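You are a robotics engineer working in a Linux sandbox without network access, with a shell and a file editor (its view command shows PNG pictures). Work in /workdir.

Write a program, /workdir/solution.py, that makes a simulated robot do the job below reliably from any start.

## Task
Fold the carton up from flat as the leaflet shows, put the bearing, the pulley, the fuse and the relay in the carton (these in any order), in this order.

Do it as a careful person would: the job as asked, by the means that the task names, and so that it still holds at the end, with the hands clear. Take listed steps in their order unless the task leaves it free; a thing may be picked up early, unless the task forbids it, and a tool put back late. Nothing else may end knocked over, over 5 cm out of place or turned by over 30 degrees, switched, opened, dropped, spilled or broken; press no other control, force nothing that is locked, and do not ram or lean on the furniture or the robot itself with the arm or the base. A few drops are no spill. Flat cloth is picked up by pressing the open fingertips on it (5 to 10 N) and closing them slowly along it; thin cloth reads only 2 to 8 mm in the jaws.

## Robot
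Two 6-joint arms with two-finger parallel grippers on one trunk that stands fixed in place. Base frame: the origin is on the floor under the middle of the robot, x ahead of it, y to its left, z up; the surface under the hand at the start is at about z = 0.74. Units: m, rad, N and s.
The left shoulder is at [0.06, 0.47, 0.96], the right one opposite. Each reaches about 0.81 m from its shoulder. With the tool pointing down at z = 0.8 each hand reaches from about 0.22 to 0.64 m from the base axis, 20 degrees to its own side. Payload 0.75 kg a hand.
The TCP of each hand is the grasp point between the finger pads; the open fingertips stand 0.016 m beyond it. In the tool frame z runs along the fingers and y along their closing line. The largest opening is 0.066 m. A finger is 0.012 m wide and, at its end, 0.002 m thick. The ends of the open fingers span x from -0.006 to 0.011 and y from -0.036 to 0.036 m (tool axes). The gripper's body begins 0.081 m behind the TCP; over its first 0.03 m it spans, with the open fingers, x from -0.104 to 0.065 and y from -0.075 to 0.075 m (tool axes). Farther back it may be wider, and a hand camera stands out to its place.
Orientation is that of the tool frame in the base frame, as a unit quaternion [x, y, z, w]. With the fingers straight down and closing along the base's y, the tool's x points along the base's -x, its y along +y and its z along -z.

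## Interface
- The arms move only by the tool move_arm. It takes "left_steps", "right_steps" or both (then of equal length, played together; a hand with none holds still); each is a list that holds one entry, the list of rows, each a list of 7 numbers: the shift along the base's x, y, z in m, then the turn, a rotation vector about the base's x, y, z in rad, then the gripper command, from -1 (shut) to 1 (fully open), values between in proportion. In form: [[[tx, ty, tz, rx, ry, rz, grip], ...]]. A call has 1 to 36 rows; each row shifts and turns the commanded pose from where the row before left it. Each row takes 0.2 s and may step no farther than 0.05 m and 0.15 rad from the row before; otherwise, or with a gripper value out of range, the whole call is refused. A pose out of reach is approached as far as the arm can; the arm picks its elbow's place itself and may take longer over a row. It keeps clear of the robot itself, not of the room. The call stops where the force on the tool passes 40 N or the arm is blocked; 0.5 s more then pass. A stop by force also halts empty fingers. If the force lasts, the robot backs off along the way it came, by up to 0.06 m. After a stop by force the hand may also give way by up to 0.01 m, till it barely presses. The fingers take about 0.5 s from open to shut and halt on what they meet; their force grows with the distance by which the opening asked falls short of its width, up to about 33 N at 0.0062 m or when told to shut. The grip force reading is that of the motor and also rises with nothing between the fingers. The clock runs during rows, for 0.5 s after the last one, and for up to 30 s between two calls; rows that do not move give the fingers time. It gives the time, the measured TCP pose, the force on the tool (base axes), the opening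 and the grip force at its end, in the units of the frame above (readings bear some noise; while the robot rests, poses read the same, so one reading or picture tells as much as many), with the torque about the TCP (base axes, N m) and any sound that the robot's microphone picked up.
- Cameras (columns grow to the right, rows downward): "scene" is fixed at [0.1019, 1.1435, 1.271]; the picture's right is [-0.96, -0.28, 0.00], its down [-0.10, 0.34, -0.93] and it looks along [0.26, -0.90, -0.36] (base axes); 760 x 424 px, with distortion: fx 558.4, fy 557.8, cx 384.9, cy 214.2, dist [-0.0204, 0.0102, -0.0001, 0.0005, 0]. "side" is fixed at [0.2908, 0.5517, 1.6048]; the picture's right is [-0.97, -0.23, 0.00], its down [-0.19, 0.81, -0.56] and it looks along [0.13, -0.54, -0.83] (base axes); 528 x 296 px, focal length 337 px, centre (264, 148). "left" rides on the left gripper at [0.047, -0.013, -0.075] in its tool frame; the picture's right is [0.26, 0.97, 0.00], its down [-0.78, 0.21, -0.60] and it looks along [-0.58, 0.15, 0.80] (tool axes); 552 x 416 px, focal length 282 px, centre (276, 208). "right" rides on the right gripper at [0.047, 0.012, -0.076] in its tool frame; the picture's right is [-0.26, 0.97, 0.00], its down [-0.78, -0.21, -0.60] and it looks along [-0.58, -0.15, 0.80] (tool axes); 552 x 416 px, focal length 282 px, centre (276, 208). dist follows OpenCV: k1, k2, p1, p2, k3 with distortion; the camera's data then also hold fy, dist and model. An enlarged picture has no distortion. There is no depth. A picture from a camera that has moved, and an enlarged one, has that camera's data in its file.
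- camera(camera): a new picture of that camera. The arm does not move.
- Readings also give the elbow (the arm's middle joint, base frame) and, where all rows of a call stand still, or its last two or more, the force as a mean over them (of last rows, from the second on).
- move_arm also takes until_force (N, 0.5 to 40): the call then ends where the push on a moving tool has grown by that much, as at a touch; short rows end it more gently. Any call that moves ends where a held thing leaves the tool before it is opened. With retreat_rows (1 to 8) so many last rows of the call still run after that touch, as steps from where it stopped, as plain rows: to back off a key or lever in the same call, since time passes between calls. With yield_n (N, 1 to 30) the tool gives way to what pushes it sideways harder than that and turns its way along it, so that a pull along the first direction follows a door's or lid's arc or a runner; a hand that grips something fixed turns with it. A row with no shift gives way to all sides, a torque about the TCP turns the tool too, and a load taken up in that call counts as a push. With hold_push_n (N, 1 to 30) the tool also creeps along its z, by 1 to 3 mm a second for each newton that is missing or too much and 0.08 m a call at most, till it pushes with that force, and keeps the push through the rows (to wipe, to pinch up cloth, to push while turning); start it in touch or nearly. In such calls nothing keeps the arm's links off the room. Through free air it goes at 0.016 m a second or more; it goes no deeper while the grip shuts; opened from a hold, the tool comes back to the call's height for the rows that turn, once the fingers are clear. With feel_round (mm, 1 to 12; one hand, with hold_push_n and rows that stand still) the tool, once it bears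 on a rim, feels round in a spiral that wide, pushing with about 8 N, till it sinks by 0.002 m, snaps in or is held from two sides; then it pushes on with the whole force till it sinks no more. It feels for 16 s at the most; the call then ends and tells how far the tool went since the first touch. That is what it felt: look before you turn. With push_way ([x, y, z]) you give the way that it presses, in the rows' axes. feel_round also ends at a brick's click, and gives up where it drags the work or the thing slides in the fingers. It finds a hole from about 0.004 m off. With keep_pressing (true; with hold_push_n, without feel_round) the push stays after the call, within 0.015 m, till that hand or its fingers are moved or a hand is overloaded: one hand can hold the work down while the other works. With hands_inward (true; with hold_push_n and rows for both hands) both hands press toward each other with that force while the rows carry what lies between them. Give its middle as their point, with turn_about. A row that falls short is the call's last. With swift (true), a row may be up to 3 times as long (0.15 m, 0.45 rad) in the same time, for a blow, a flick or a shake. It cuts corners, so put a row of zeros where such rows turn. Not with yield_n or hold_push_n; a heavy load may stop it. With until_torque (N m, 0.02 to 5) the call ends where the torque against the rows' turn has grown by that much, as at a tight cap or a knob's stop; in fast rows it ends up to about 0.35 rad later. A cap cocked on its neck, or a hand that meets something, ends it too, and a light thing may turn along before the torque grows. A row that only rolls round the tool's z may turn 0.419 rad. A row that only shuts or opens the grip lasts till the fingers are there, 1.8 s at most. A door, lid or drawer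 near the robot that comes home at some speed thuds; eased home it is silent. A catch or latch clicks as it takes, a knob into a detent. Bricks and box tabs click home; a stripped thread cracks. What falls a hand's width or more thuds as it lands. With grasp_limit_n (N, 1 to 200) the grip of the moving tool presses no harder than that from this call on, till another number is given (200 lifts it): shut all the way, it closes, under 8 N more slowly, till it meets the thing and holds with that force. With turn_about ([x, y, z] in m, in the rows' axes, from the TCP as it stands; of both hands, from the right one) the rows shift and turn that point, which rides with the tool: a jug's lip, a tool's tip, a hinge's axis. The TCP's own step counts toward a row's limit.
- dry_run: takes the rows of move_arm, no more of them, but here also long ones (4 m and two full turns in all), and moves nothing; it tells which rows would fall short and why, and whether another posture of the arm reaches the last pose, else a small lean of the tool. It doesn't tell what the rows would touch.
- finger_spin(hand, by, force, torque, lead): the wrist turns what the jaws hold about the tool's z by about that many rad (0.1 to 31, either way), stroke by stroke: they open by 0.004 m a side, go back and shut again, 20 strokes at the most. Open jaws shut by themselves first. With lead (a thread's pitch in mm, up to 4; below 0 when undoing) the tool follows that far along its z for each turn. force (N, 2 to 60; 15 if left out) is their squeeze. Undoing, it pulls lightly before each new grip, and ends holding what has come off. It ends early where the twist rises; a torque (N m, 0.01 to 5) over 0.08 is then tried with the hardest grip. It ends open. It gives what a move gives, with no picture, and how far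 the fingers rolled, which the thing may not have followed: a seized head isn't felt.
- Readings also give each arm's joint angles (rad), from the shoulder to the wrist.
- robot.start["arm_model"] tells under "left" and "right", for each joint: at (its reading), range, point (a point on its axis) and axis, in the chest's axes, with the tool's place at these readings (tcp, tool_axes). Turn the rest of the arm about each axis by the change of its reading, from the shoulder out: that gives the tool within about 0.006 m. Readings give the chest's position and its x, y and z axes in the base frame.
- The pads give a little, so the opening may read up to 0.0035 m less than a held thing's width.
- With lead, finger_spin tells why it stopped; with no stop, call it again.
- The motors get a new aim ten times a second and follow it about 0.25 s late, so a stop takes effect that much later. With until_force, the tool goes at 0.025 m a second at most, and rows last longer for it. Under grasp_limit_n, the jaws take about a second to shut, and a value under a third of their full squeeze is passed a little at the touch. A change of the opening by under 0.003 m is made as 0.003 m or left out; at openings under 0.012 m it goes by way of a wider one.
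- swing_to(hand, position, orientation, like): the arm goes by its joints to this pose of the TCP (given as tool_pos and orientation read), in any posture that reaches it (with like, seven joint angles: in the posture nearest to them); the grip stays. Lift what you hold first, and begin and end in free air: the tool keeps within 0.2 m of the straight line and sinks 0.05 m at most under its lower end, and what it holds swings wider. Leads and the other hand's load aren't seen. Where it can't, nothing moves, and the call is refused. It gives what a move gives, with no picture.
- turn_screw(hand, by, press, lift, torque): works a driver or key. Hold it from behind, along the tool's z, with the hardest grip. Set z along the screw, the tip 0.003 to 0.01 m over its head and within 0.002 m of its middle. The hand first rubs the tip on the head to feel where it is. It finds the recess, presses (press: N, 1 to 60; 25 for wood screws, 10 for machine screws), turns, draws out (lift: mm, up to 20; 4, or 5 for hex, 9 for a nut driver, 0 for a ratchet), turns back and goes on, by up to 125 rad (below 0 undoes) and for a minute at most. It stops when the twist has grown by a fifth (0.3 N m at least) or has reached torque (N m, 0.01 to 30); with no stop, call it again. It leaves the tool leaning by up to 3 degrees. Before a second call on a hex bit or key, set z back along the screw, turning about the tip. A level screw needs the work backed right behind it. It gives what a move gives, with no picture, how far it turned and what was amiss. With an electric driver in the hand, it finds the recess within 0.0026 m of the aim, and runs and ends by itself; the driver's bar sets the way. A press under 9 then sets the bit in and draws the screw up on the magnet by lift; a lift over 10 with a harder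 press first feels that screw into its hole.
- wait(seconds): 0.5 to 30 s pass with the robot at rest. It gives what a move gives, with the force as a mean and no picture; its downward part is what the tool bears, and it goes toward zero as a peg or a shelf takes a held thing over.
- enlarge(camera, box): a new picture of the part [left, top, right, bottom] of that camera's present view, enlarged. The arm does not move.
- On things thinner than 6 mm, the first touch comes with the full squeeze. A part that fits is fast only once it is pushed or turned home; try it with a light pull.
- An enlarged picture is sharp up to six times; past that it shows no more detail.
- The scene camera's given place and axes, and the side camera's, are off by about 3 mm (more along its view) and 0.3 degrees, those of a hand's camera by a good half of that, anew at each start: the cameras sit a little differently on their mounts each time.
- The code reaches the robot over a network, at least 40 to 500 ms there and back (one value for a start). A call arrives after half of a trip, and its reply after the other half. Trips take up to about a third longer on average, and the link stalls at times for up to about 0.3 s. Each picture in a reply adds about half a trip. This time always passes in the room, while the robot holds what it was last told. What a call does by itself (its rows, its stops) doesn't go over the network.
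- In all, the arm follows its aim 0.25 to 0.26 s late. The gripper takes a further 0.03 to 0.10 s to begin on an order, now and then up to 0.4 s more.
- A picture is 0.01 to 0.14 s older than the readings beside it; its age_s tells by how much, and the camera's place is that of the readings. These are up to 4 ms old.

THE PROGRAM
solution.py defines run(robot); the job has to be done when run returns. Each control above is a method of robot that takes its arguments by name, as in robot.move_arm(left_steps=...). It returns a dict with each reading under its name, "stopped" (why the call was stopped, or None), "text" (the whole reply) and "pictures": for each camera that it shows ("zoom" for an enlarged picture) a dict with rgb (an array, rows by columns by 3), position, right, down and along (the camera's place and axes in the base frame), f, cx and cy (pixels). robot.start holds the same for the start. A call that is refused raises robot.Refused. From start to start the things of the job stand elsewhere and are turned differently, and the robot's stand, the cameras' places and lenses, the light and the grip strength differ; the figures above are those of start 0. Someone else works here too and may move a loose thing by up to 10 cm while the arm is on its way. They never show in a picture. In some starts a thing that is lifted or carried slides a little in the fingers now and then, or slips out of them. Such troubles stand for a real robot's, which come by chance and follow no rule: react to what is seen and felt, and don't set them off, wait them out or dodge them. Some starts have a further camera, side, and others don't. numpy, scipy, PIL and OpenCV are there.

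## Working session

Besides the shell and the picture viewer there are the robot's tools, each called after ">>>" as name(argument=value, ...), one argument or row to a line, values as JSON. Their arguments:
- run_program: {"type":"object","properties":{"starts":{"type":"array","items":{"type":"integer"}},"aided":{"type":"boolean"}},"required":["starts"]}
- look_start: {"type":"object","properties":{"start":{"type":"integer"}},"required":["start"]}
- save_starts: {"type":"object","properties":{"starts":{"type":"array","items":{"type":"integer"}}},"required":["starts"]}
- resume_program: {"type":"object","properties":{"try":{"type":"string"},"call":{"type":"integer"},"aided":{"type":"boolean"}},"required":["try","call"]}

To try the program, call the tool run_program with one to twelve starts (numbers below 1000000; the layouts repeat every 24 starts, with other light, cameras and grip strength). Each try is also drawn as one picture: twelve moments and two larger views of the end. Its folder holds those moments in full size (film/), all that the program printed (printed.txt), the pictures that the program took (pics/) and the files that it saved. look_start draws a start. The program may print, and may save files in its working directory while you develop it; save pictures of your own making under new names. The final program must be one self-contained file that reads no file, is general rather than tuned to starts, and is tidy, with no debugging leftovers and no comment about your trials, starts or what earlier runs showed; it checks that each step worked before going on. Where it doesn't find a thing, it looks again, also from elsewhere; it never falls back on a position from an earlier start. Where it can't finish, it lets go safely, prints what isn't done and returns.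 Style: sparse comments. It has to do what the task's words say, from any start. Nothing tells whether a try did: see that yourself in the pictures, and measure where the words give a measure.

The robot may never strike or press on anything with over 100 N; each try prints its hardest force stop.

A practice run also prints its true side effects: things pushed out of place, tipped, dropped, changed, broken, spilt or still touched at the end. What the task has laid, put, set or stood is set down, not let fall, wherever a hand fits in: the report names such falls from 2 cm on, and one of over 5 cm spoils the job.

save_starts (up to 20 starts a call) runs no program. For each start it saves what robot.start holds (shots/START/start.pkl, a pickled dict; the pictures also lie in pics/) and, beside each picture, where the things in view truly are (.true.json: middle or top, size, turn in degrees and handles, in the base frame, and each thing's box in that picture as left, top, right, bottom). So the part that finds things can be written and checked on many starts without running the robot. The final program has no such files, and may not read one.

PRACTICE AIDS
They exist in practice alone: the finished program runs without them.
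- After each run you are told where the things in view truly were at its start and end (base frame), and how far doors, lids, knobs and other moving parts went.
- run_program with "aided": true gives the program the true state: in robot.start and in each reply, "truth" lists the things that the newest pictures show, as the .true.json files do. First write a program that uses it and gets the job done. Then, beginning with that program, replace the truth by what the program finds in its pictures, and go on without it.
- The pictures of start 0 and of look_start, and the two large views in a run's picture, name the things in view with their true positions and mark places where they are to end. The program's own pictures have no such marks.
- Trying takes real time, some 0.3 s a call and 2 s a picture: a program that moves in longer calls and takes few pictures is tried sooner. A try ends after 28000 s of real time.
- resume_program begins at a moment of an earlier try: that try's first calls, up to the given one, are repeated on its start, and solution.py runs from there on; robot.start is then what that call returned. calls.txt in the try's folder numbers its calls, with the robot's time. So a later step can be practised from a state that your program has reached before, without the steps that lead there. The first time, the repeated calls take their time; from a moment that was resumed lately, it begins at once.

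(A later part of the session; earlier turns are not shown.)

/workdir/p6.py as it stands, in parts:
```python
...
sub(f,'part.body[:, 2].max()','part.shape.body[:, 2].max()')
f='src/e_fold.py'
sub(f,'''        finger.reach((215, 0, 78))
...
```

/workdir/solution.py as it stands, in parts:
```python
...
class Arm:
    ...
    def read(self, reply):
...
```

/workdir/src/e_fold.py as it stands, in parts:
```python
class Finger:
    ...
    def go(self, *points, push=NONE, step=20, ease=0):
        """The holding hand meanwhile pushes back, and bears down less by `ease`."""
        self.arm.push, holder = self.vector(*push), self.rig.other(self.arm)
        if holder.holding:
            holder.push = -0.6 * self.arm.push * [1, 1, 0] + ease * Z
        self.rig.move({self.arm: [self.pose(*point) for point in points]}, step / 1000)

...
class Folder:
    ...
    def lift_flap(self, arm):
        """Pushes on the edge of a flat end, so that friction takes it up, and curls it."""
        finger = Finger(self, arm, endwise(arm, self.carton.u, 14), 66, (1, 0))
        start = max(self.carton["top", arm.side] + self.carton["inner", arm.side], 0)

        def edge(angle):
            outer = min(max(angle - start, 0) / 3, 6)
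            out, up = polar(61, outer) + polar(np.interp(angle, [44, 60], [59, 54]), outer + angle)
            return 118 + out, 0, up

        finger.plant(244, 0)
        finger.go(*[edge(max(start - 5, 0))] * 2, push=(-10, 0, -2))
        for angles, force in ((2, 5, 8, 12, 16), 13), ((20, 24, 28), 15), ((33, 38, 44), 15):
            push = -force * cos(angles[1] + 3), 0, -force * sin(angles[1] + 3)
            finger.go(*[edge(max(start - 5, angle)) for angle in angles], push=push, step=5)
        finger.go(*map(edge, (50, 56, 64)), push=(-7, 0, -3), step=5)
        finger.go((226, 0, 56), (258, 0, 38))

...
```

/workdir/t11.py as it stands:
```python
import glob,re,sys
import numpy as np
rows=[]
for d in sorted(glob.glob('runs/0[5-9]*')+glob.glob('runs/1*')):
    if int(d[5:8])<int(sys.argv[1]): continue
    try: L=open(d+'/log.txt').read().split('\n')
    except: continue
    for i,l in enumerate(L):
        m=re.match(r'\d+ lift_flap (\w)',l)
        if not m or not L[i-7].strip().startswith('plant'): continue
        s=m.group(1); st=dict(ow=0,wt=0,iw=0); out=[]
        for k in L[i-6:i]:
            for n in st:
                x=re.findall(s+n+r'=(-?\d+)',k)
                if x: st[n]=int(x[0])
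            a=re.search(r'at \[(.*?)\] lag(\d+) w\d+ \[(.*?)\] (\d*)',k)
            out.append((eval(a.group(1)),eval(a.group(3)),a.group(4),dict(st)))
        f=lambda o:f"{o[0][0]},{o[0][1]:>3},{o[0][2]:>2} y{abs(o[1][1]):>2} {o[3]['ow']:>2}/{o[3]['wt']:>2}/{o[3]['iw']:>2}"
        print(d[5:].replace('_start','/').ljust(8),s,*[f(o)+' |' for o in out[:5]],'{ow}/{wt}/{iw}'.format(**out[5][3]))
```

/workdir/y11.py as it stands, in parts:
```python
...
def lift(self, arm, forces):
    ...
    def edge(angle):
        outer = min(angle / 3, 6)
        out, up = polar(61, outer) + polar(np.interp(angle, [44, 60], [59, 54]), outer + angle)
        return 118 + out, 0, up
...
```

```bash
cd /workdir; sed -i 's/\\] lag(\\d+) w/\\] (lag\\d+ )?w/' t11.py; python3 t11.py 63
```

```text
063/17   l 239, -2, 0 y13  0/ 0/ 0 | 235, -2,24 y10  3/ 9/ 9 | 230, -1,37 y10  4/15/15 | 216, -3,48 y 5  3/35/14 | 193, -3,56 y 8 11/48/13 | 0/21/0
063/17   r 239, -3, 1 y13  0/ 0/ 0 | 235, -2,25 y10  3/10/10 | 230, -2,37 y 8  4/15/15 | 216, -3,48 y 4  3/35/14 | 192, -4,56 y 9 11/49/13 | 0/21/0
063/18   l 239, -4, 0 y14  0/ 0/ 0 | 235, -3,24 y11  3/ 9/ 9 | 228, -2,36 y 8  0/20/16 | 216, -2,49 y 6  0/36/17 | 190, -3,61 y 9  0/46/36 | 0/19/14
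063/18   r 240, -3, 0 y15  0/ 0/ 0 | 236, -2,25 y10  0/10/10 | 230, -2,36 y 9  0/18/15 | 213, -5,48 y 4  5/37/13 | 194, -4,56 y 8 13/46/12 | 0/19/0
063/20   l 238, -4, 0 y14  0/ 0/ 0 | 235, -3,22 y10  0/ 8/ 8 | 229, -3,35 y10  3/15/15 | 218, -3,46 y 7  0/34/15 | 193, -3,61 y10  0/60/17 | 0/26/0
063/20   r 240, -3, 0 y17  0/ 0/ 0 | 234,  0,26 y 9  3/11/11 | 228,  0,36 y 8  4/16/15 | 212, -6,46 y 5 13/23/14 | 191, -5,55 y 9 18/38/13 | 0/15/0
063/20   r 225, -6, 1 y 7  3/18/ 0 | 214, -8,27 y 1 13/23/ 4 | 210,-10,34 y 2 15/26/ 6 | 206,-11,44 y 2 17/29/ 8 | 191, -6,55 y10 21/37/10 | 5/16/0
063/22   l 237, -2, 0 y14  0/ 0/ 0 | 233, -2,24 y 9  3/ 9/ 9 | 228, -2,36 y 9  5/14/14 | 216, -2,47 y 7  0/34/16 | 192, -2,60 y10  0/60/16 | 0/26/0
063/22   r 239, -2, 0 y15  0/ 0/ 0 | 234, -1,26 y10  0/11/11 | 227, -1,38 y 9  0/22/15 | 215, -1,49 y 6  0/39/16 | 191, -1,61 y 8  0/63/16 | 0/28/3
063/23   l 238, -2, 0 y10  0/ 0/ 0 | 234, -2,24 y10  3/ 9/ 9 | 229, -2,36 y 9  4/14/14 | 218, -2,48 y 6  0/33/15 | 193, -2,61 y10  0/61/15 | 0/27/0
063/23   r 241, -2, 0 y16  0/ 0/ 0 | 236,  0,26 y11  0/11/11 | 228, -1,38 y 8  0/23/16 | 214, -4,48 y 4  6/35/15 | 193, -3,57 y 8 13/46/15 | 0/19/3
063/4    l 240, -2, 0 y15  0/ 0/ 0 | 236, -2,24 y11  0/10/10 | 228, -2,36 y 9  0/22/16 | 213, -5,48 y 3  6/34/16 | 192, -3,56 y 8 14/44/16 | 0/18/4
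063/4    r 240, -2, 0 y16  0/ 0/ 0 | 234, -1,26 y10  0/11/11 | 226, -1,38 y 9  0/23/17 | 213, -4,48 y 5  6/32/17 | 193, -4,56 y 8 14/42/17 | 0/17/4
065/120  l 238, -4, 0 y14  0/ 0/ 0 | 233, -2,24 y10  3/ 9/ 8 | 229, -2,36 y10  5/13/12 | 219, -2,47 y 8  3/27/16 | 188, -8,58 y 6  0/16/ 0 | 0/16/0
065/120  r 240, -2, 0 y14  0/ 0/ 0 | 235,  0,25 y10  0/11/11 | 227, -1,36 y 7  6/18/14 | 215, -5,46 y 6 13/21/14 | 193, -4,55 y 8 17/40/13 | 0/16/0
065/121  l 239, -1, 0 y13  0/ 0/ 0 | 235, -1,24 y10  3/ 9/ 8 | 230, -1,36 y 9  4/14/13 | 220, -1,47 y 7  0/29/15 | 194, -1,60 y11  0/61/15 | 0/27/0
065/121  r 240, -2, 0 y16  0/ 0/ 0 | 236, -1,25 y10  3/10/10 | 230, -1,36 y 9  0/18/15 | 214, -4,47 y 4  7/31/15 | 194, -2,56 y10 15/41/15 | 0/16/3
065/122  l 239, -2, 0 y15  0/ 0/ 0 | 235,  0,25 y 9  3/ 9/ 8 | 231, -1,36 y 9  6/12/12 | 221, -1,46 y 6  0/27/16 | 195, -1,61 y10  0/57/18 | 0/26/4
065/122  r 240, -1, 0 y14  0/ 0/ 0 | 236, -1,25 y11  3/10/10 | 230, -1,35 y11  0/17/15 | 213, -7,46 y 5 12/24/15 | 193, -5,54 y 9 16/40/15 | 0/16/3
065/123  l 237, -3, 0 y12  0/ 0/ 0 | 234, -2,25 y 9  3/ 9/ 9 | 230, -2,35 y11  4/14/13 | 220, -2,47 y 7  3/28/15 | 195, -2,60 y10  0/59/15 | 0/26/0
065/123  r 239, -4, 0 y12  0/ 0/ 0 | 235, -2,25 y11  3/10/ 9 | 230, -2,36 y10  4/15/14 | 213, -6,47 y 5 12/25/13 | 194, -5,55 y 9 16/37/14 | 0/14/0
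065/125  l 236, -3, 0 y13  0/ 0/ 0 | 233, -3,25 y10  3/ 9/ 9 | 229, -3,35 y 9  5/13/13 | 217, -3,47 y 7  0/32/17 | 193, -3,61 y10  0/57/18 | 0/25/4
065/125  r 239, -3, 0 y15  0/ 0/ 0 | 235, -2,26 y10  3/10/10 | 230, -2,36 y11  0/17/15 | 215, -4,47 y 6  6/33/13 | 194, -3,55 y 9 14/43/13 | 0/17/0
065/125  r 231, -5, 0 y 9  0/16/ 0 | 220, -4,27 y 2  5/29/ 6 | 215, -7,37 y 2  9/31/ 7 | 209, -8,45 y 2 11/36/ 9 | 193, -5,55 y10 14/47/12 | 0/20/0
065/126  l 235, -3, 0 y13  0/ 0/ 0 | 232, -2,23 y 9  4/ 8/ 7 | 228, -2,35 y10  5/13/12 | 218, -3,47 y 7  3/27/16 | 195, -3,59 y11  0/55/17 | 0/24/3
065/126  r 238, -2, 0 y15  0/ 0/ 0 | 233,  0,26 y10  4/10/10 | 229,  0,36 y10  4/14/14 | 216, -3,47 y 7 10/25/14 | 194, -3,56 y10 16/39/14 | 0/15/0
065/127  l 239, -3, 0 y15  0/ 0/ 0 | 235, -3,24 y10  3/ 9/ 9 | 229, -2,37 y 9  4/15/15 | 217, -3,48 y 6  0/34/16 | 191, -3,61 y 9  0/63/16 | 0/28/0
065/127  r 239, -1, 0 y14  0/ 0/ 0 | 231,  1,28 y 9  6/ 9/ 8 | 227,  1,37 y 8  7/12/12 | 219, -1,48 y 7  9/20/14 | 194, -2,56 y 9 17/35/13 | 0/13/0
065/128  l 238, -4, 0 y12  0/ 0/ 0 | 235, -3,22 y10  3/ 8/ 8 | 229, -3,36 y 9  3/16/15 | 216, -3,48 y 8  0/36/16 | 193, -3,61 y10  0/60/17 | 0/26/3
065/128  r 239, -2, 1 y13  0/ 0/ 0 | 235,  0,26 y10  3/10/10 | 230, -1,35 y10  0/17/15 | 213, -6,46 y 2 13/22/15 | 192, -4,55 y 8 19/37/14 | 3/14/0
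065/129  l 238, -3, 0 y14  0/ 0/ 0 | 233, -2,25 y10  4/ 8/ 8 | 228, -1,37 y 8  6/13/12 | 220, -1,48 y 6  5/24/15 | 194, -2,60 y10  0/58/15 | 0/26/0
065/129  r 238, -2, 0 y15  0/ 0/ 0 | 233,  0,26 y 9  3/10/10 | 228,  0,37 y 8  4/15/14 | 214, -4,47 y 5 13/21/14 | 195, -3,55 y10 16/36/13 | 0/14/0
065/130  l 238, -3, 0 y12  0/ 0/ 0 | 234, -3,23 y 9  0/10/ 9 | 228, -3,36 y 9  4/14/14 | 219, -3,47 y 7  0/29/16 | 192, -2,60 y10  0/60/16 | 0/26/0
065/130  r 241, -4, 0 y14  0/ 0/ 0 | 234, -1,27 y 8  3/11/10 | 230, -1,36 y 9  4/15/15 | 215, -4,49 y 4  6/32/14 | 193, -4,57 y 9 14/45/13 | 0/18/0
065/131  l 237, -2, 0 y15  0/ 0/ 0 | 233, -1,25 y 9  4/ 9/ 9 | 228, -1,38 y 8  5/14/13 | 218, -1,49 y 6  4/29/16 | 191, -1,61 y 9  0/61/16 | 0/27/0
065/131  r 238, -2, 0 y14  0/ 0/ 0 | 232,  1,26 y 8  5/ 9/ 8 | 227,  1,38 y 9  6/14/13 | 213, -4,48 y 4 13/22/13 | 193, -2,56 y10 18/34/14 | 3/12/0
065/133  l 236, -4, 0 y11  0/ 0/ 0 | 232, -4,25 y 9  3/ 9/ 9 | 228, -3,37 y10  5/14/13 | 216, -3,48 y 6  0/32/16 | 192, -3,60 y10  0/58/17 | 0/26/3
065/133  r 238, -2, 0 y17  0/ 0/ 0 | 233, -2,25 y10  3/10/10 | 228, -2,35 y10  3/16/15 | 212, -6,47 y 5 12/25/13 | 195, -4,55 y10 16/36/13 | 0/14/0
078/175  l 238, -1, 0 y13  0/ 0/ 0 | 234,  0,23 y 9  3/ 8/ 8 | 228,  0,36 y 9  5/14/13 | 217, -2,47 y 2  0/ 4/ 0 | 186, -7,57 y 6  0/ 3/ 0 | 0/3/0
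078/175  l 234, -4, 0 y11  0/ 0/ 0 | 229, -3,24 y 7  0/13/ 7 | 224, -3,36 y 6  4/18/11 | 215, -5,47 y 5 11/20/13 | 192, -3,57 y 8 20/27/15 | 4/8/0
078/175  r 239, -2, 0 y11  0/ 0/ 0 | 231, -1,27 y 5  6/ 8/ 8 | 226, -2,37 y 7  7/12/11 | 217, -4,46 y 6 11/15/14 | 193, -3,57 y 8 18/31/14 | 0/10/0
078/179  l 236, -2, 0 y13  0/ 0/ 0 | 232, -1,25 y10  0/10/10 | 227, -1,37 y 9  4/14/14 | 217, -1,48 y 6  0/32/15 | 192, -1,61 y 9  0/61/15 | 0/27/0
078/179  r 238, -2, 0 y11  0/ 0/ 0 | 232,  1,26 y 9  4/ 9/ 9 | 228,  1,37 y 8  6/13/12 | 217, -2,47 y 5 10/22/14 | 194, -3,55 y10 17/36/13 | 0/13/0
080/127  l 238, -2, 0 y13  0/ 0/ 0 | 234, -1,25 y 9  3/10/10 | 229, -1,36 y 9  4/15/14 | 216, -1,49 y 5  0/35/15 | 193, -1,61 y10  0/61/15 | 0/27/0
080/127  r 240, -3, 0 y14  0/ 0/ 0 | 234, -1,27 y11  3/11/10 | 229, -1,38 y 9  5/15/14 | 218, -1,48 y 6  0/32/15 | 195, -1,60 y 8  0/60/15 | 0/26/0
080/131  l 236, -3, 1 y13  0/ 0/ 0 | 232, -2,26 y 9  3/10/10 | 227, -2,39 y 9  5/14/14 | 217, -2,49 y 5  3/30/15 | 193, -2,61 y 7  0/59/15 | 0/26/0
080/131  r 237, -2, 0 y14  0/ 0/ 0 | 233, -1,26 y 9  3/10/10 | 229,  0,35 y10  4/14/13 | 214, -5,46 y 4 13/21/13 | 194, -3,55 y 9 17/36/13 | 0/13/0
080/175  l 237, -5, 0 y14  0/ 0/ 0 | 232, -3,24 y 9  3/ 9/ 9 | 227, -3,37 y 8  4/14/14 | 218, -4,46 y 7  3/27/16 | 190, -3,61 y 9  0/61/16 | 0/27/0
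080/175  r 240, -2, 0 y13  0/ 0/ 0 | 233,  0,26 y 9  4/ 9/ 9 | 228,  0,37 y 9  6/14/13 | 216, -4,46 y 5 15/17/13 | 195, -3,55 y 9 18/31/14 | 4/11/0
080/175  r 227, -3, 1 y 6  0/13/ 0 | 217, -6,28 y 2 14/17/ 4 | 214, -8,37 y 2 16/20/ 5 | 209, -9,46 y 2 18/23/ 7 | 194, -5,56 y 9 19/33/13 | 4/12/0
080/179  l 236, -3, 0 y14  0/ 0/ 0 | 232, -2,25 y 8  3/10/ 9 | 228, -2,36 y 9  4/14/14 | 216, -2,48 y 5  0/32/16 | 191, -2,61 y10  0/60/16 | 0/26/0
080/179  r 239, -2, 0 y16  0/ 0/ 0 | 233,  1,27 y 9  4/10/ 9 | 228,  1,38 y 8  6/14/13 | 216, -3,47 y 6 10/23/14 | 194, -3,56 y10 17/34/14 | 0/13/0
084/183  l 236, -3, 0 y13  0/ 0/ 0 | 232, -1,24 y 7  4/ 8/ 8 | 227, -2,37 y 8  5/14/13 | 215, -2,46 y 5 13/18/14 | 193, -2,56 y10 18/32/14 | 3/11/0
084/183  r 239, -4, 0 y14  0/ 0/ 0 | 234, -1,23 y11  3/ 9/ 9 | 229, -2,35 y10  4/14/14 | 214, -5,46 y 4 13/20/14 | 191, -5,55 y 7 18/37/12 | 3/15/0
086/183  r 236, -4, 3 y13  0/ 0/ 0 | 231, -3,31 y 8  5/10/ 9 | 227, -3,40 y 7  7/13/12 | 219, -3,50 y 7  7/24/15 | 187, -7,61 y 6  0/11/15 | 0/11/0
087/183  r 237, -1, 0 y12  0/ 0/ 0 | 232,  0,24 y 8  4/10/ 9 | 228,  0,35 y10  5/14/14 | 213, -2,46 y 4 12/21/14 | 191, -1,55 y 8 12/45/14 | 0/18/0
088/169  l 238, -2, 0 y15  0/ 0/ 0 | 234, -1,24 y 8  4/ 8/ 8 | 228, -2,36 y 9  6/12/12 | 207,-11,46 y 0  0/ 0/ 0 | 189, -8,56 y 7  0/ 0/ 0 | 0/0/0
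088/169  l 236, -4, 0 y13  0/ 0/ 0 | 232, -3,24 y 7  5/ 7/ 6 | 227, -3,36 y 7  7/11/10 | 208,-12,46 y 1  0/ 0/ 0 | 189, -9,56 y 6  0/ 0/ 0 | 0/0/0
088/169  l 223, -8, 6 y 1  0/ 0/ 0 | 220, -8,23 y 1  0/ 0/ 0 | 213,-12,37 y 1  0/ 0/ 0 | 208,-11,46 y 0  0/ 0/ 0 | 188, -8,56 y 5  0/ 0/ 0 | 0/0/0
088/169  l 237, -4, 0 y13  0/ 0/ 0 | 232, -3,25 y 9  4/ 8/ 8 | 229, -3,35 y 9  6/12/12 | 207,-12,46 y 1  0/ 0/ 0 | 188, -9,56 y 6  0/ 0/ 0 | 0/0/0
088/169  l 235, -5, 0 y13  0/ 0/ 0 | 233, -5,23 y 8  4/ 7/ 7 | 228, -4,35 y 8  6/12/11 | 221, -5,45 y 7  5/22/15 | 195, -4,59 y11  0/56/15 | 0/24/0
088/169  r 238, -3, 0 y15  0/ 0/ 0 | 233, -2,25 y 9  4/ 9/ 9 | 228, -2,36 y 8  6/14/13 | 215, -6,45 y 7 13/19/15 | 194, -4,55 y10 16/37/13 | 3/14/0
088/175  l 237, -2, 0 y13  0/ 0/ 0 | 234, -2,23 y 9  3/ 9/ 8 | 229, -2,35 y 9  4/14/14 | 218, -2,47 y 5  0/30/15 | 193, -2,60 y 9  0/59/15 | 0/26/0
088/175  r 239, -2, 0 y13  0/ 0/ 0 | 234, -1,28 y 9  4/10/10 | 229, -1,38 y 8  6/15/14 | 214, -5,48 y 5 14/20/14 | 195, -4,56 y 9 18/34/14 | 3/12/0
088/178  l 238, -2, 0 y13  0/ 0/ 0 | 234, -2,24 y10  3/ 9/ 9 | 229, -2,37 y 9  5/14/14 | 218, -2,48 y 5  0/31/15 | 192, -2,60 y 9  0/62/15 | 0/28/0
088/178  r 239, -2, 0 y13  0/ 0/ 0 | 235, -1,26 y10  3/10/10 | 231, -1,35 y10  3/15/15 | 215, -3,47 y 4  5/34/14 | 193, -3,56 y 9 14/44/14 | 0/18/0
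088/181  l 235, -2, 0 y13  0/ 0/ 0 | 232, -1,25 y 8  5/ 8/ 8 | 227, -1,38 y 8  7/12/11 | 220, -1,47 y 7  6/21/15 | 194, -1,59 y 9  0/57/15 | 0/25/0
088/181  r 240, -2, 0 y16  0/ 0/ 0 | 235, -1,26 y11  3/11/10 | 230, -1,36 y10  4/15/15 | 214, -5,47 y 5  7/31/14 | 194, -4,56 y 9 16/38/14 | 0/15/0
088/183  l 237, -4, 0 y11  0/ 0/ 0 | 231,  0,25 y 9  4/ 8/ 7 | 208,-13,39 y 1  0/ 0/ 0 | 205,-11,47 y 1  0/ 0/ 0 | 187, -8,56 y 6  0/ 0/ 0 | 0/0/0
088/183  l 234, -5, 0 y 8  0/ 0/ 0 | 229, -2,27 y 7  5/ 8/ 8 | 225, -2,36 y 6  7/10/10 | 204,-10,47 y 0  0/ 0/ 0 | 187, -8,56 y 6  0/ 0/ 0 | 0/0/0
088/183  l 231, -3, 0 y11  0/ 0/ 0 | 226, -3,29 y 7  7/ 7/ 7 | 208,-13,37 y 0  0/ 0/ 0 | 203,-10,48 y 4  0/ 0/ 0 | 186, -7,56 y 6  0/ 0/ 0 | 0/0/0
088/183  l 237, -3, 1 y11  0/ 0/ 0 | 232,  0,25 y 8  3/ 9/ 8 | 207,-11,38 y 0  0/ 0/ 0 | 203,-11,47 y 0  0/ 0/ 0 | 185, -7,57 y 6  0/ 0/ 0 | 0/0/0
088/183  l 236, -2, 0 y11  0/ 0/ 0 | 232,  1,23 y 8  3/ 8/ 8 | 227,  1,37 y 8  6/12/12 | 219,  0,48 y 6  5/24/15 | 192,  0,60 y10  0/60/15 | 0/26/0
088/183  r 237, -4, 0 y13  0/ 0/ 0 | 233, -4,25 y 9  3/10/10 | 229, -3,37 y 9  4/15/15 | 214, -5,46 y 5 12/23/14 | 195, -4,56 y10 17/35/13 | 3/13/0
088/188  l 237, -4, 0 y14  0/ 0/ 0 | 234, -3,22 y10  3/ 8/ 8 | 229, -3,35 y10  4/14/14 | 217, -3,47 y 7  0/34/16 | 193, -3,61 y 9  0/57/19 | 0/25/4
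088/188  r 240, -3, 0 y17  0/ 0/ 0 | 235,  0,25 y11  3/10/10 | 223, -3,37 y 6  9/16/13 | 212, -6,46 y 4 16/19/15 | 193, -4,55 y 8 19/34/14 | 4/13/3
092/193  l 237, -2, 0 y13  0/ 0/ 0 | 233, -2,24 y11  3/10/ 9 | 228, -2,35 y 9  4/14/14 | 217, -2,46 y 7  0/34/16 | 194, -3,60 y10  0/58/16 | 0/25/0
092/193  r 238, -3, 0 y13  0/ 0/ 0 | 234, -2,26 y11  3/10/10 | 225, -3,36 y 8  0/22/19 | 210, -9,45 y 4 14/21/17 | 194, -6,55 y 9 16/33/18 | 0/12/5
092/196  l 236, -4, 0 y11  0/ 0/ 0 | 233, -3,22 y11  0/ 9/ 9 | 227, -4,36 y 9  0/17/15 | 215, -3,48 y 6  0/36/15 | 193, -3,61 y 9  0/60/15 | 0/26/0
092/196  r 240,  0, 0 y14  0/ 0/ 0 | 231,  2,29 y 8  4/11/10 | 219, -4,37 y 7 11/14/13 | 208, -8,46 y 4 14/21/14 | 192, -4,55 y 9 18/33/14 | 3/12/0
092/199  l 239, -1, 0 y15  0/ 0/ 0 | 234,  1,25 y 9  3/10/ 9 | 228,  1,37 y 9  3/16/15 | 216, -1,48 y 5  0/36/15 | 194,  0,60 y 9  0/60/15 | 0/26/0
092/199  r 239, -2, 0 y16  0/ 0/ 0 | 234,  0,26 y11  0/12/12 | 226,  0,38 y 8  0/24/15 | 210, -8,47 y 4 10/31/14 | 193, -4,55 y 9 15/41/14 | 0/16/0
092/202  l 239, -3, 0 y15  0/ 0/ 0 | 233, -1,24 y 9  3/ 9/ 8 | 226, -2,37 y10  5/14/14 | 202,-13,47 y 0  0/ 0/ 0 | 187, -8,57 y 6  0/ 0/ 0 | 0/0/0
092/202  l 222,-10, 7 y 0  0/ 0/ 0 | 215, -9,22 y 0  0/ 0/ 0 | 209,-12,37 y 0  0/ 0/ 0 | 202,-13,47 y 0  0/ 0/ 0 | 187, -7,57 y 6  0/ 0/ 0 | 0/0/0
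092/202  l 222, -9, 7 y 1  0/ 0/ 0 | 215, -9,22 y 1  0/ 0/ 0 | 208,-12,37 y 0  0/ 0/ 0 | 202,-13,47 y 1  0/ 0/ 0 | 186, -7,57 y 7  0/ 0/ 0 | 0/0/0
092/202  l 237, -3, 0 y13  0/ 0/ 0 | 232, -2,25 y10  0/10/10 | 226, -2,37 y 9  0/17/15 | 215, -3,48 y 6  0/34/16 | 193, -4,60 y10  0/56/17 | 0/24/3
092/202  r 239, -2, 0 y16  0/ 0/ 0 | 234,  1,27 y11  3/11/11 | 219, -4,38 y 5 10/18/15 | 211, -7,45 y 6 15/20/15 | 193, -4,56 y 8 18/35/16 | 3/13/3
```

```bash
cd /workdir; python3 - <<'E'
p='src/e_fold.py'
s=open(p).read()
def sub(a,b):
    global s
    assert s.count(a)==1,a
    s=s.replace(a,b)
sub("        for angles, force in ((2, 5, 8, 12, 16), 13), ((20, 24, 28), 15), ((33, 38, 44), 15):",
    "        # A harder push would bend the inner crease instead of the top one.\n        for angles, force in ((2, 5, 8, 12, 16), 11.5), ((20, 24, 28), 13), ((33, 38, 44), 12):")
sub('''        start = max(self.carton["top", arm.side] + self.carton["inner", arm.side], 0)
''','')
sub("outer = min(max(angle - start, 0) / 3, 6)","outer = min(angle / 3, 6)")
sub("finger.go(*[edge(max(start - 5, 0))] * 2, push=(-10, 0, -2))","finger.go(edge(0), edge(0), push=(-10, 0, -2))")
sub("finger.go(*[edge(max(start - 5, angle)) for angle in angles], push=push, step=5)","finger.go(*map(edge, angles), push=push, step=5)")
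open(p,'w').write(s)
E
grep -n "def lift_flap" -A18 src/e_fold.py; cat src/[a-z]_*.py > solution.py; python3 -m py_compile solution.py; mkdir -p old/v94; cp src/*.py solution.py old/v94/; awk 'length>120' solution.py | wc -l; grep -c "truth\|open(\|pickle" solution.py
```

```text
236:    def lift_flap(self, arm):
237-        """Pushes on the edge of a flat end, so that friction takes it up, and curls it."""
238-        finger = Finger(self, arm, endwise(arm, self.carton.u, 14), 66, (1, 0))
239-
240-        def edge(angle):
241-            outer = min(angle / 3, 6)
242-            out, up = polar(61, outer) + polar(np.interp(angle, [44, 60], [59, 54]), outer + angle)
243-            return 118 + out, 0, up
244-
245-        finger.plant(244, 0)
246-        finger.go(edge(0), edge(0), push=(-10, 0, -2))
247-        # A harder push would bend the inner crease instead of the top one.
248-        for angles, force in ((2, 5, 8, 12, 16), 11.5), ((20, 24, 28), 13), ((33, 38, 44), 12):
249-            push = -force * cos(angles[1] + 3), 0, -force * sin(angles[1] + 3)
250-            finger.go(*map(edge, angles), push=push, step=5)
251-        finger.go(*map(edge, (50, 56, 64)), push=(-7, 0, -3), step=5)
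252-        finger.go((226, 0, 56), (258, 0, 38))
253-
254-    def raise_end(self, arm):
0
0
```

>>> run_program(
  starts=[204,205,206,207,208,209,210,211,212,213,214,215],
)

```text
start 204: the program ran to its end; ended at 864 s after 429 calls; force stops 0; side effects: none; picture: runs/094_start204/film.png
truly, at the start (base frame, m): carton middle [0.468, 0.051, 0.741], turned 79.0 degrees; bearing middle [0.398, 0.307, 0.75], turned 19.0 degrees; carton inside top [0.464, 0.051, 0.743], turned 79.0 degrees; pulley middle [0.521, 0.33, 0.755], turned 36.0 degrees; fuse middle [0.457, -0.393, 0.754], turned 30.0 degrees; relay middle [0.584, -0.355, 0.756], turned -92.0 degrees; carton right back ear middle [0.393, 0.217, 0.741], turned to 0.0 degrees (shut 90.0, open 0.0); carton left back ear middle [0.338, -0.077, 0.741], turned to 0.0 degrees (shut 90.0, open 0.0); carton back wall middle [0.364, 0.07, 0.741], turned to 0.0 degrees (shut 90.0, open 0.0); carton left inner wall middle [0.429, -0.157, 0.741], turned to 0.0 degrees (shut 90.0, open 0.0); carton left wall top middle [0.434, -0.126, 0.741], turned to 0.0 degrees (shut 90.0, open 0.0); carton left outer wall middle [0.44, -0.094, 0.741], turned to 0.0 degrees (shut 90.0, open 0.0); carton right outer wall middle [0.496, 0.196, 0.741], turned to 0.0 degrees (shut 90.0, open 0.0); carton right wall top middle [0.502, 0.227, 0.741], turned to 0.0 degrees (shut 90.0, open 0.0); carton right inner wall middle [0.508, 0.259, 0.741], turned to 0.0 degrees (shut 90.0, open 0.0); carton left front ear middle [0.543, -0.116, 0.741], turned to 0.0 degrees (shut 90.0, open 0.0)
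truly, at the end (base frame, m): carton middle [0.397, -0.008, 0.741], turned 89.0 degrees; bearing middle [0.362, 0.049, 0.753], turned 27.0 degrees; carton inside top [0.393, -0.008, 0.743], turned 89.0 degrees; pulley middle [0.427, 0.047, 0.758], turned 42.0 degrees; fuse middle [0.39, -0.067, 0.757], turned -1.0 degrees; relay middle [0.387, -0.01, 0.759], turned 180.0 degrees; carton left wall top middle [0.396, -0.123, 0.799], turned to 92.6 degrees (shut 90.0, open 0.0); carton right wall top middle [0.398, 0.107, 0.799], turned to 91.8 degrees (shut 90.0, open 0.0); carton left outer wall middle [0.396, -0.126, 0.771], turned to 89.5 degrees (shut 90.0, open 0.0); carton right outer wall middle [0.398, 0.111, 0.771], turned to 89.5 degrees (shut 90.0, open 0.0); carton left inner wall middle [0.396, -0.119, 0.771], turned to 86.7 degrees (shut 90.0, open 0.0); carton left back ear middle [0.354, -0.123, 0.77], turned to 89.6 degrees (shut 90.0, open 0.0); carton left front ear middle [0.438, -0.123, 0.77], turned to 89.6 degrees (shut 90.0, open 0.0); carton right inner wall middle [0.398, 0.103, 0.771], turned to 87.5 degrees (shut 90.0, open 0.0); carton right back ear middle [0.356, 0.108, 0.77], turned to 89.6 degrees (shut 90.0, open 0.0); carton right front ear middle [0.441, 0.107, 0.77], turned to 89.6 degrees (shut 90.0, open 0.0)
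truly, parts that move: carton right back ear turns from 90 (shut) to 0 (open) degrees: 0 at the start, -75.9 to 165.9 on the way, 89.6 at the end; carton left back ear turns from 90 (shut) to 0 (open) degrees: 0 at the start, -75.9 to 160.4 on the way, 89.6 at the end; carton back wall turns from 90 (shut) to 0 (open) degrees: 0 at the start, -0.1 to 160.6 on the way, 89.4 at the end; carton left inner wall turns from 90 (shut) to 0 (open) degrees: 0 at the start, 0 to 111.6 on the way, 86.7 at the end; carton left wall top turns from 90 (shut) to 0 (open) degrees: 0 at the start, 0 to 98.9 on the way, 92.6 at the end; carton left outer wall turns from 90 (shut) to 0 (open) degrees: 0 at the start, -2.8 to 90.5 on the way, 89.5 at the end; carton right outer wall turns from 90 (shut) to 0 (open) degrees: 0 at the start, -0.1 to 90.5 on the way, 89.5 at the end; carton right wall top turns from 90 (shut) to 0 (open) degrees: 0 at the start, 0 to 99.6 on the way, 91.8 at the end
The carton is folded and holds all four parts.

start 205: the program ran to its end; ended at 828 s after 467 calls; force stops 0; side effects: none; picture: runs/094_start205/film.png
truly, at the start (base frame, m): carton middle [0.489, 0.0, 0.741], turned -98.0 degrees; bearing middle [0.47, 0.335, 0.75], turned -13.0 degrees; carton inside top [0.493, 0.0, 0.743], turned -98.0 degrees; pulley middle [0.365, 0.371, 0.755], turned -135.0 degrees; fuse middle [0.446, -0.34, 0.754], turned 72.0 degrees; relay middle [0.439, -0.469, 0.756], turned -129.0 degrees; carton left front ear middle [0.405, 0.162, 0.741], turned to 0.0 degrees (shut 90.0, open 0.0); carton front wall middle [0.384, 0.014, 0.741], turned to 0.0 degrees (shut 90.0, open 0.0); carton right front ear middle [0.366, -0.134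, 0.741], turned to 0.0 degrees (shut 90.0, open 0.0); carton left outer wall middle [0.508, 0.146, 0.741], turned to 0.0 degrees (shut 90.0, open 0.0); carton left wall top middle [0.513, 0.178, 0.741], turned to 0.0 degrees (shut 90.0, open 0.0); carton left inner wall middle [0.517, 0.21, 0.741], turned to 0.0 degrees (shut 90.0, open 0.0); carton right outer wall middle [0.469, -0.146, 0.741], turned to 0.0 degrees (shut 90.0, open 0.0); carton right wall top middle [0.465, -0.178, 0.741], turned to 0.0 degrees (shut 90.0, open 0.0); carton right inner wall middle [0.461, -0.21, 0.741], turned to 0.0 degrees (shut 90.0, open 0.0); carton left back ear middle [0.612, 0.135, 0.741], turned to 0.0 degrees (shut 90.0, open 0.0)
truly, at the end (base frame, m): carton middle [0.392, -0.006, 0.741], turned -87.0 degrees; bearing middle [0.351, 0.05, 0.753], turned -2.0 degrees; carton inside top [0.396, -0.006, 0.743], turned -87.0 degrees; pulley middle [0.417, 0.053, 0.758], turned -114.0 degrees; fuse middle [0.394, -0.067, 0.757], turned 3.0 degrees; relay middle [0.381, -0.011, 0.759], turned -177.0 degrees; carton right wall top middle [0.398, -0.121, 0.799], turned to 92.1 degrees (shut 90.0, open 0.0); carton left wall top middle [0.385, 0.109, 0.799], turned to 91.1 degrees (shut 90.0, open 0.0); carton right outer wall middle [0.399, -0.125, 0.771], turned to 89.5 degrees (shut 90.0, open 0.0); carton left outer wall middle [0.385, 0.112, 0.771], turned to 89.5 degrees (shut 90.0, open 0.0); carton right inner wall middle [0.398, -0.117, 0.771], turned to 87.2 degrees (shut 90.0, open 0.0); carton right front ear middle [0.356, -0.124, 0.77], turned to 89.6 degrees (shut 90.0, open 0.0); carton left inner wall middle [0.385, 0.105, 0.771], turned to 88.2 degrees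 (shut 90.0, open 0.0); carton left back ear middle [0.427, 0.111, 0.77], turned to 89.6 degrees (shut 90.0, open 0.0); carton right back ear middle [0.441, -0.119, 0.77], turned to 89.6 degrees (shut 90.0, open 0.0); carton left front ear middle [0.343, 0.106, 0.77], turned to 89.6 degrees (shut 90.0, open 0.0)
truly, parts that move: carton left front ear turns from 90 (shut) to 0 (open) degrees: 0 at the start, -75.9 to 161.3 on the way, 89.6 at the end; carton front wall turns from 90 (shut) to 0 (open) degrees: 0 at the start, 0 to 160.5 on the way, 89.3 at the end; carton right front ear turns from 90 (shut) to 0 (open) degrees: 0 at the start, -75.9 to 160.7 on the way, 89.6 at the end; carton left outer wall turns from 90 (shut) to 0 (open) degrees: 0 at the start, -0.2 to 90.4 on the way, 89.5 at the end; carton left wall top turns from 90 (shut) to 0 (open) degrees: 0 at the start, 0 to 99.6 on the way, 91.1 at the end; carton left inner wall turns from 90 (shut) to 0 (open) degrees: 0 at the start, 0 to 111.9 on the way, 88.2 at the end; carton right outer wall turns from 90 (shut) to 0 (open) degrees: 0 at the start, -3 to 90.5 on the way, 89.5 at the end; carton right wall top turns from 90 (shut) to 0 (open) degrees: 0 at the start, 0 to 99.8 on the way, 92.1 at the end
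Trying to raise the back wall: the wall sprang too far back.
Trying to put the fuse in the carton: the jaws missed the fuse.
The carton is folded and holds all four parts.

start 206: the program ran to its end; ended at 783 s after 447 calls; force stops 1, the hardest at 40 N; side effects: none; picture: runs/094_start206/film.png
truly, at the start (base frame, m): carton middle [0.358, 0.002, 0.741], turned -83.0 degrees; bearing middle [0.275, 0.403, 0.75], turned -161.0 degrees; carton inside top [0.362, 0.002, 0.743], turned -83.0 degrees; pulley middle [0.426, 0.307, 0.755], turned 19.0 degrees; fuse middle [0.378, -0.386, 0.754], turned 106.0 degrees; relay middle [0.332, -0.285, 0.756], turned -116.0 degrees; carton left outer wall middle [0.341, 0.149, 0.741], turned to 0.0 degrees (shut 90.0, open 0.0); carton left wall top middle [0.338, 0.181, 0.741], turned to 0.0 degrees (shut 90.0, open 0.0); carton left front ear middle [0.238, 0.139, 0.741], turned to 0.0 degrees (shut 90.0, open 0.0); carton left inner wall middle [0.334, 0.212, 0.741], turned to 0.0 degrees (shut 90.0, open 0.0); carton left back ear middle [0.445, 0.162, 0.741], turned to 0.0 degrees (shut 90.0, open 0.0); carton front wall middle [0.253, -0.01, 0.741], turned to 0.0 degrees (shut 90.0, open 0.0); carton back wall middle [0.463, 0.014, 0.741], turned to 0.0 degrees (shut 90.0, open 0.0); carton right front ear middle [0.272, -0.158, 0.741], turned to 0.0 degrees (shut 90.0, open 0.0); carton right outer wall middle [0.375, -0.145, 0.741], turned to 0.0 degrees (shut 90.0, open 0.0); carton right wall top middle [0.379, -0.177, 0.741], turned to 0.0 degrees (shut 90.0, open 0.0)
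truly, at the end (base frame, m): carton middle [0.387, 0.0, 0.741], turned -86.0 degrees; bearing middle [0.348, 0.057, 0.753], turned -138.0 degrees; carton inside top [0.391, 0.0, 0.743], turned -86.0 degrees; pulley middle [0.413, 0.061, 0.758], turned 31.0 degrees; fuse middle [0.387, -0.06, 0.757], turned -174.0 degrees; relay middle [0.376, -0.005, 0.759], turned -176.0 degrees; carton right wall top middle [0.396, -0.115, 0.799], turned to 92.8 degrees (shut 90.0, open 0.0); carton left wall top middle [0.378, 0.115, 0.799], turned to 92.1 degrees (shut 90.0, open 0.0); carton right outer wall middle [0.396, -0.118, 0.771], turned to 89.5 degrees (shut 90.0, open 0.0); carton left outer wall middle [0.378, 0.118, 0.771], turned to 89.5 degrees (shut 90.0, open 0.0); carton right inner wall middle [0.396, -0.111, 0.771], turned to 86.5 degrees (shut 90.0, open 0.0); carton left inner wall middle [0.378, 0.111, 0.771], turned to 87.2 degrees (shut 90.0, open 0.0); carton left back ear middle [0.42, 0.118, 0.77], turned to 89.6 degrees (shut 90.0, open 0.0); carton right back ear middle [0.438, -0.112, 0.77], turned to 89.6 degrees (shut 90.0, open 0.0); carton left front ear middle [0.336, 0.111, 0.77], turned to 89.6 degrees (shut 90.0, open 0.0); carton front wall middle [0.31, -0.006, 0.771], turned to 89.4 degrees (shut 90.0, open 0.0)
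truly, parts that move: carton left outer wall turns from 90 (shut) to 0 (open) degrees: 0 at the start, -0.1 to 90.5 on the way, 89.5 at the end; carton left wall top turns from 90 (shut) to 0 (open) degrees: 0 at the start, -0.4 to 98.9 on the way, 92.1 at the end; carton left front ear turns from 90 (shut) to 0 (open) degrees: 0 at the start, -76 to 163 on the way, 89.6 at the end; carton left inner wall turns from 90 (shut) to 0 (open) degrees: 0 at the start, -0.3 to 109.7 on the way, 87.2 at the end; carton left back ear turns from 90 (shut) to 0 (open) degrees: 0 at the start, -53.2 to 162.3 on the way, 89.6 at the end; carton front wall turns from 90 (shut) to 0 (open) degrees: 0 at the start, 0 to 160.6 on the way, 89.4 at the end; carton back wall turns from 90 (shut) to 0 (open) degrees: 0 at the start, 0 to 154.2 on the way, 89.4 at the end; carton right front ear turns from 90 (shut) to 0 (open) degrees: 0 at the start, -76 to 160.9 on the way, 89.6 at the end
Trying to roll the left end over: stopped in row 2 (right hand): the force on the tool passed its limit at 40 N (the readings are from after the stop).
The carton is folded and holds all four parts.

start 207: the program ran to its end; ended at 822 s after 452 calls; force stops 0; side effects: none; picture: runs/094_start207/film.png
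truly, at the start (base frame, m): carton middle [0.499, 0.077, 0.741], turned 75.0 degrees; bearing middle [0.62, 0.459, 0.75], turned -21.0 degrees; carton inside top [0.495, 0.078, 0.743], turned 75.0 degrees; pulley middle [0.442, 0.319, 0.755], turned -48.0 degrees; fuse middle [0.479, -0.253, 0.754], turned 83.0 degrees; relay middle [0.698, -0.187, 0.756], turned -131.0 degrees; carton left back ear middle [0.36, -0.041, 0.741], turned to 0.0 degrees (shut 90.0, open 0.0); carton left inner wall middle [0.445, -0.128, 0.741], turned to 0.0 degrees (shut 90.0, open 0.0); carton left wall top middle [0.453, -0.097, 0.741], turned to 0.0 degrees (shut 90.0, open 0.0); carton right back ear middle [0.436, 0.248, 0.741], turned to 0.0 degrees (shut 90.0, open 0.0); carton left outer wall middle [0.461, -0.066, 0.741], turned to 0.0 degrees (shut 90.0, open 0.0); carton back wall middle [0.397, 0.103, 0.741], turned to 0.0 degrees (shut 90.0, open 0.0); carton right outer wall middle [0.536, 0.219, 0.741], turned to 0.0 degrees (shut 90.0, open 0.0); carton right wall top middle [0.545, 0.251, 0.741], turned to 0.0 degrees (shut 90.0, open 0.0); carton right inner wall middle [0.553, 0.281, 0.741], turned to 0.0 degrees (shut 90.0, open 0.0); carton left front ear middle [0.562, -0.095, 0.741], turned to 0.0 degrees (shut 90.0, open 0.0)
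truly, at the end (base frame, m): carton middle [0.433, -0.006, 0.741], turned 90.0 degrees; bearing middle [0.398, 0.049, 0.753], turned -17.0 degrees; carton inside top [0.429, -0.006, 0.743], turned 90.0 degrees; pulley middle [0.465, 0.048, 0.758], turned -40.0 degrees; fuse middle [0.425, -0.063, 0.757], turned -1.0 degrees; relay middle [0.422, -0.006, 0.759], turned -179.0 degrees; carton left wall top middle [0.434, -0.122, 0.799], turned to 92.7 degrees (shut 90.0, open 0.0); carton right wall top middle [0.433, 0.109, 0.799], turned to 91.6 degrees (shut 90.0, open 0.0); carton left outer wall middle [0.434, -0.125, 0.771], turned to 89.5 degrees (shut 90.0, open 0.0); carton right outer wall middle [0.433, 0.112, 0.771], turned to 89.5 degrees (shut 90.0, open 0.0); carton left inner wall middle [0.434, -0.118, 0.771], turned to 86.5 degrees (shut 90.0, open 0.0); carton right inner wall middle [0.433, 0.105, 0.771], turned to 87.7 degrees (shut 90.0, open 0.0); carton left back ear middle [0.392, -0.122, 0.77], turned to 89.6 degrees (shut 90.0, open 0.0); carton right front ear middle [0.475, 0.109, 0.77], turned to 89.6 degrees (shut 90.0, open 0.0); carton left front ear middle [0.476, -0.121, 0.77], turned to 89.6 degrees (shut 90.0, open 0.0); carton right back ear middle [0.39, 0.108, 0.77], turned to 89.6 degrees (shut 90.0, open 0.0)
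truly, parts that move: carton left back ear turns from 90 (shut) to 0 (open) degrees: 0 at the start, -72.9 to 161.8 on the way, 89.6 at the end; carton left inner wall turns from 90 (shut) to 0 (open) degrees: 0 at the start, 0 to 111.7 on the way, 86.5 at the end; carton left wall top turns from 90 (shut) to 0 (open) degrees: 0 at the start, 0 to 98.7 on the way, 92.7 at the end; carton right back ear turns from 90 (shut) to 0 (open) degrees: 0 at the start, -72.9 to 158.7 on the way, 89.6 at the end; carton left outer wall turns from 90 (shut) to 0 (open) degrees: 0 at the start, -2.2 to 90.5 on the way, 89.5 at the end; carton back wall turns from 90 (shut) to 0 (open) degrees: 0 at the start, -0.1 to 159.7 on the way, 89.3 at the end; carton right outer wall turns from 90 (shut) to 0 (open) degrees: 0 at the start, -0.2 to 90.5 on the way, 89.5 at the end; carton right wall top turns from 90 (shut) to 0 (open) degrees: 0 at the start, 0 to 98.5 on the way, 91.6 at the end
Trying to put the relay in the carton: the jaws missed the relay.
The carton is folded and holds all four parts.

start 208: the program ran to its end; ended at 881 s after 437 calls; force stops 0; side effects: none; picture: runs/094_start208/film.png
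truly, at the start (base frame, m): carton middle [0.431, 0.1, 0.741], turned -120.0 degrees; bearing middle [0.498, 0.453, 0.75], turned -118.0 degrees; carton inside top [0.434, 0.098, 0.743], turned -120.0 degrees; pulley middle [0.584, 0.335, 0.755], turned -166.0 degrees; fuse middle [0.329, -0.322, 0.754], turned 123.0 degrees; relay middle [0.521, -0.262, 0.756], turned -21.0 degrees; carton right inner wall middle [0.325, -0.083, 0.741], turned to 0.0 degrees (shut 90.0, open 0.0); carton right wall top middle [0.341, -0.055, 0.741], turned to 0.0 degrees (shut 90.0, open 0.0); carton right outer wall middle [0.357, -0.027, 0.741], turned to 0.0 degrees (shut 90.0, open 0.0); carton left front ear middle [0.415, 0.282, 0.741], turned to 0.0 degrees (shut 90.0, open 0.0); carton right back ear middle [0.446, -0.081, 0.741], turned to 0.0 degrees (shut 90.0, open 0.0); carton left wall top middle [0.521, 0.256, 0.741], turned to 0.0 degrees (shut 90.0, open 0.0); carton left inner wall middle [0.537, 0.284, 0.741], turned to 0.0 degrees (shut 90.0, open 0.0); carton right front ear middle [0.266, 0.023, 0.741], turned to 0.0 degrees (shut 90.0, open 0.0); carton left outer wall middle [0.504, 0.228, 0.741], turned to 0.0 degrees (shut 90.0, open 0.0); carton front wall middle [0.339, 0.153, 0.741], turned to 0.0 degrees (shut 90.0, open 0.0)
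truly, at the end (base frame, m): carton middle [0.402, 0.008, 0.741], turned -91.0 degrees; bearing middle [0.37, 0.062, 0.753], turned -117.0 degrees; carton inside top [0.406, 0.008, 0.743], turned -91.0 degrees; pulley middle [0.438, 0.062, 0.758], turned -160.0 degrees; fuse middle [0.396, -0.05, 0.757], turned 180.0 degrees; relay middle [0.406, 0.008, 0.759], turned -1.0 degrees; carton left wall top middle [0.404, 0.124, 0.799], turned to 92.2 degrees (shut 90.0, open 0.0); carton right wall top middle [0.399, -0.107, 0.799], turned to 92.9 degrees (shut 90.0, open 0.0); carton left outer wall middle [0.404, 0.127, 0.771], turned to 89.5 degrees (shut 90.0, open 0.0); carton right outer wall middle [0.399, -0.11, 0.771], turned to 89.5 degrees (shut 90.0, open 0.0); carton left inner wall middle [0.404, 0.12, 0.771], turned to 87.1 degrees (shut 90.0, open 0.0); carton left front ear middle [0.362, 0.125, 0.77], turned to 89.6 degrees (shut 90.0, open 0.0); carton right inner wall middle [0.399, -0.103, 0.771], turned to 86.4 degrees (shut 90.0, open 0.0); carton left back ear middle [0.447, 0.123, 0.77], turned to 89.6 degrees (shut 90.0, open 0.0); carton right back ear middle [0.441, -0.108, 0.77], turned to 89.6 degrees (shut 90.0, open 0.0); carton front wall middle [0.325, 0.01, 0.771], turned to 89.4 degrees (shut 90.0, open 0.0)
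truly, parts that move: carton right inner wall turns from 90 (shut) to 0 (open) degrees: 0 at the start, 0 to 106.8 on the way, 86.4 at the end; carton right wall top turns from 90 (shut) to 0 (open) degrees: 0 at the start, 0 to 98.8 on the way, 92.9 at the end; carton right outer wall turns from 90 (shut) to 0 (open) degrees: 0 at the start, -2.5 to 90.5 on the way, 89.5 at the end; carton left front ear turns from 90 (shut) to 0 (open) degrees: 0 at the start, -75.5 to 160.7 on the way, 89.6 at the end; carton right back ear turns from 90 (shut) to 0 (open) degrees: 0 at the start, -73.7 to 163.2 on the way, 89.6 at the end; carton left wall top turns from 90 (shut) to 0 (open) degrees: 0 at the start, 0 to 99.7 on the way, 92.2 at the end; carton left inner wall turns from 90 (shut) to 0 (open) degrees: 0 at the start, -0.1 to 114.3 on the way, 87.1 at the end; carton right front ear turns from 90 (shut) to 0 (open) degrees: 0 at the start, -75.5 to 163.8 on the way, 89.6 at the end
The carton is folded and holds all four parts.

start 209: the program ran to its end; ended at 865 s after 455 calls; force stops 0; side effects: none; picture: runs/094_start209/film.png
truly, at the start (base frame, m): carton middle [0.406, 0.07, 0.741], turned 112.0 degrees; bearing middle [0.605, 0.306, 0.75], turned 21.0 degrees; carton inside top [0.402, 0.068, 0.743], turned 112.0 degrees; pulley middle [0.417, 0.356, 0.755], turned -20.0 degrees; fuse middle [0.333, -0.316, 0.754], turned -131.0 degrees; relay middle [0.449, -0.28, 0.756], turned -161.0 degrees; carton right outer wall middle [0.35, 0.207, 0.741], turned to 0.0 degrees (shut 90.0, open 0.0); carton right wall top middle [0.338, 0.237, 0.741], turned to 0.0 degrees (shut 90.0, open 0.0); carton right inner wall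 middle [0.326, 0.266, 0.741], turned to 0.0 degrees (shut 90.0, open 0.0); carton right front ear middle [0.446, 0.248, 0.741], turned to 0.0 degrees (shut 90.0, open 0.0); carton right back ear middle [0.253, 0.17, 0.741], turned to 0.0 degrees (shut 90.0, open 0.0); carton front wall middle [0.504, 0.11, 0.741], turned to 0.0 degrees (shut 90.0, open 0.0); carton back wall middle [0.308, 0.03, 0.741], turned to 0.0 degrees (shut 90.0, open 0.0); carton left back ear middle [0.365, -0.108, 0.741], turned to 0.0 degrees (shut 90.0, open 0.0); carton left outer wall middle [0.461, -0.067, 0.741], turned to 0.0 degrees (shut 90.0, open 0.0); carton left wall top middle [0.473, -0.097, 0.741], turned to 0.0 degrees (shut 90.0, open 0.0)
truly, at the end (base frame, m): carton middle [0.397, -0.001, 0.741], turned 94.0 degrees; bearing middle [0.356, 0.054, 0.753], turned 31.0 degrees; carton inside top [0.393, -0.001, 0.743], turned 94.0 degrees; pulley middle [0.421, 0.059, 0.758], turned -10.0 degrees; fuse middle [0.398, -0.064, 0.757], turned -176.0 degrees; relay middle [0.386, -0.006, 0.759], turned -175.0 degrees; carton right wall top middle [0.389, 0.114, 0.799], turned to 92.4 degrees (shut 90.0, open 0.0); carton left wall top middle [0.404, -0.116, 0.799], turned to 92.8 degrees (shut 90.0, open 0.0); carton right outer wall middle [0.389, 0.118, 0.771], turned to 89.5 degrees (shut 90.0, open 0.0); carton left outer wall middle [0.405, -0.119, 0.771], turned to 89.5 degrees (shut 90.0, open 0.0); carton right inner wall middle [0.39, 0.11, 0.771], turned to 86.9 degrees (shut 90.0, open 0.0); carton right front ear middle [0.432, 0.117, 0.77], turned to 89.6 degrees (shut 90.0, open 0.0); carton right back ear middle [0.347, 0.111, 0.77], turned to 89.6 degrees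 (shut 90.0, open 0.0); carton left inner wall middle [0.404, -0.112, 0.771], turned to 86.5 degrees (shut 90.0, open 0.0); carton left back ear middle [0.362, -0.118, 0.77], turned to 89.6 degrees (shut 90.0, open 0.0); carton left front ear middle [0.446, -0.113, 0.77], turned to 89.6 degrees (shut 90.0, open 0.0)
truly, parts that move: carton right outer wall turns from 90 (shut) to 0 (open) degrees: 0 at the start, -0.1 to 90.5 on the way, 89.5 at the end; carton right wall top turns from 90 (shut) to 0 (open) degrees: 0 at the start, 0 to 99.1 on the way, 92.4 at the end; carton right inner wall turns from 90 (shut) to 0 (open) degrees: 0 at the start, -0.2 to 111.8 on the way, 86.9 at the end; carton right front ear turns from 90 (shut) to 0 (open) degrees: 0 at the start, -65 to 161.4 on the way, 89.6 at the end; carton right back ear turns from 90 (shut) to 0 (open) degrees: 0 at the start, -75.1 to 162.5 on the way, 89.6 at the end; carton front wall turns from 90 (shut) to 0 (open) degrees: 0 at the start, 0 to 158.7 on the way, 89.4 at the end; carton back wall turns from 90 (shut) to 0 (open) degrees: 0 at the start, 0 to 160.3 on the way, 89.4 at the end; carton left back ear turns from 90 (shut) to 0 (open) degrees: 0 at the start, -75.1 to 160.9 on the way, 89.6 at the end
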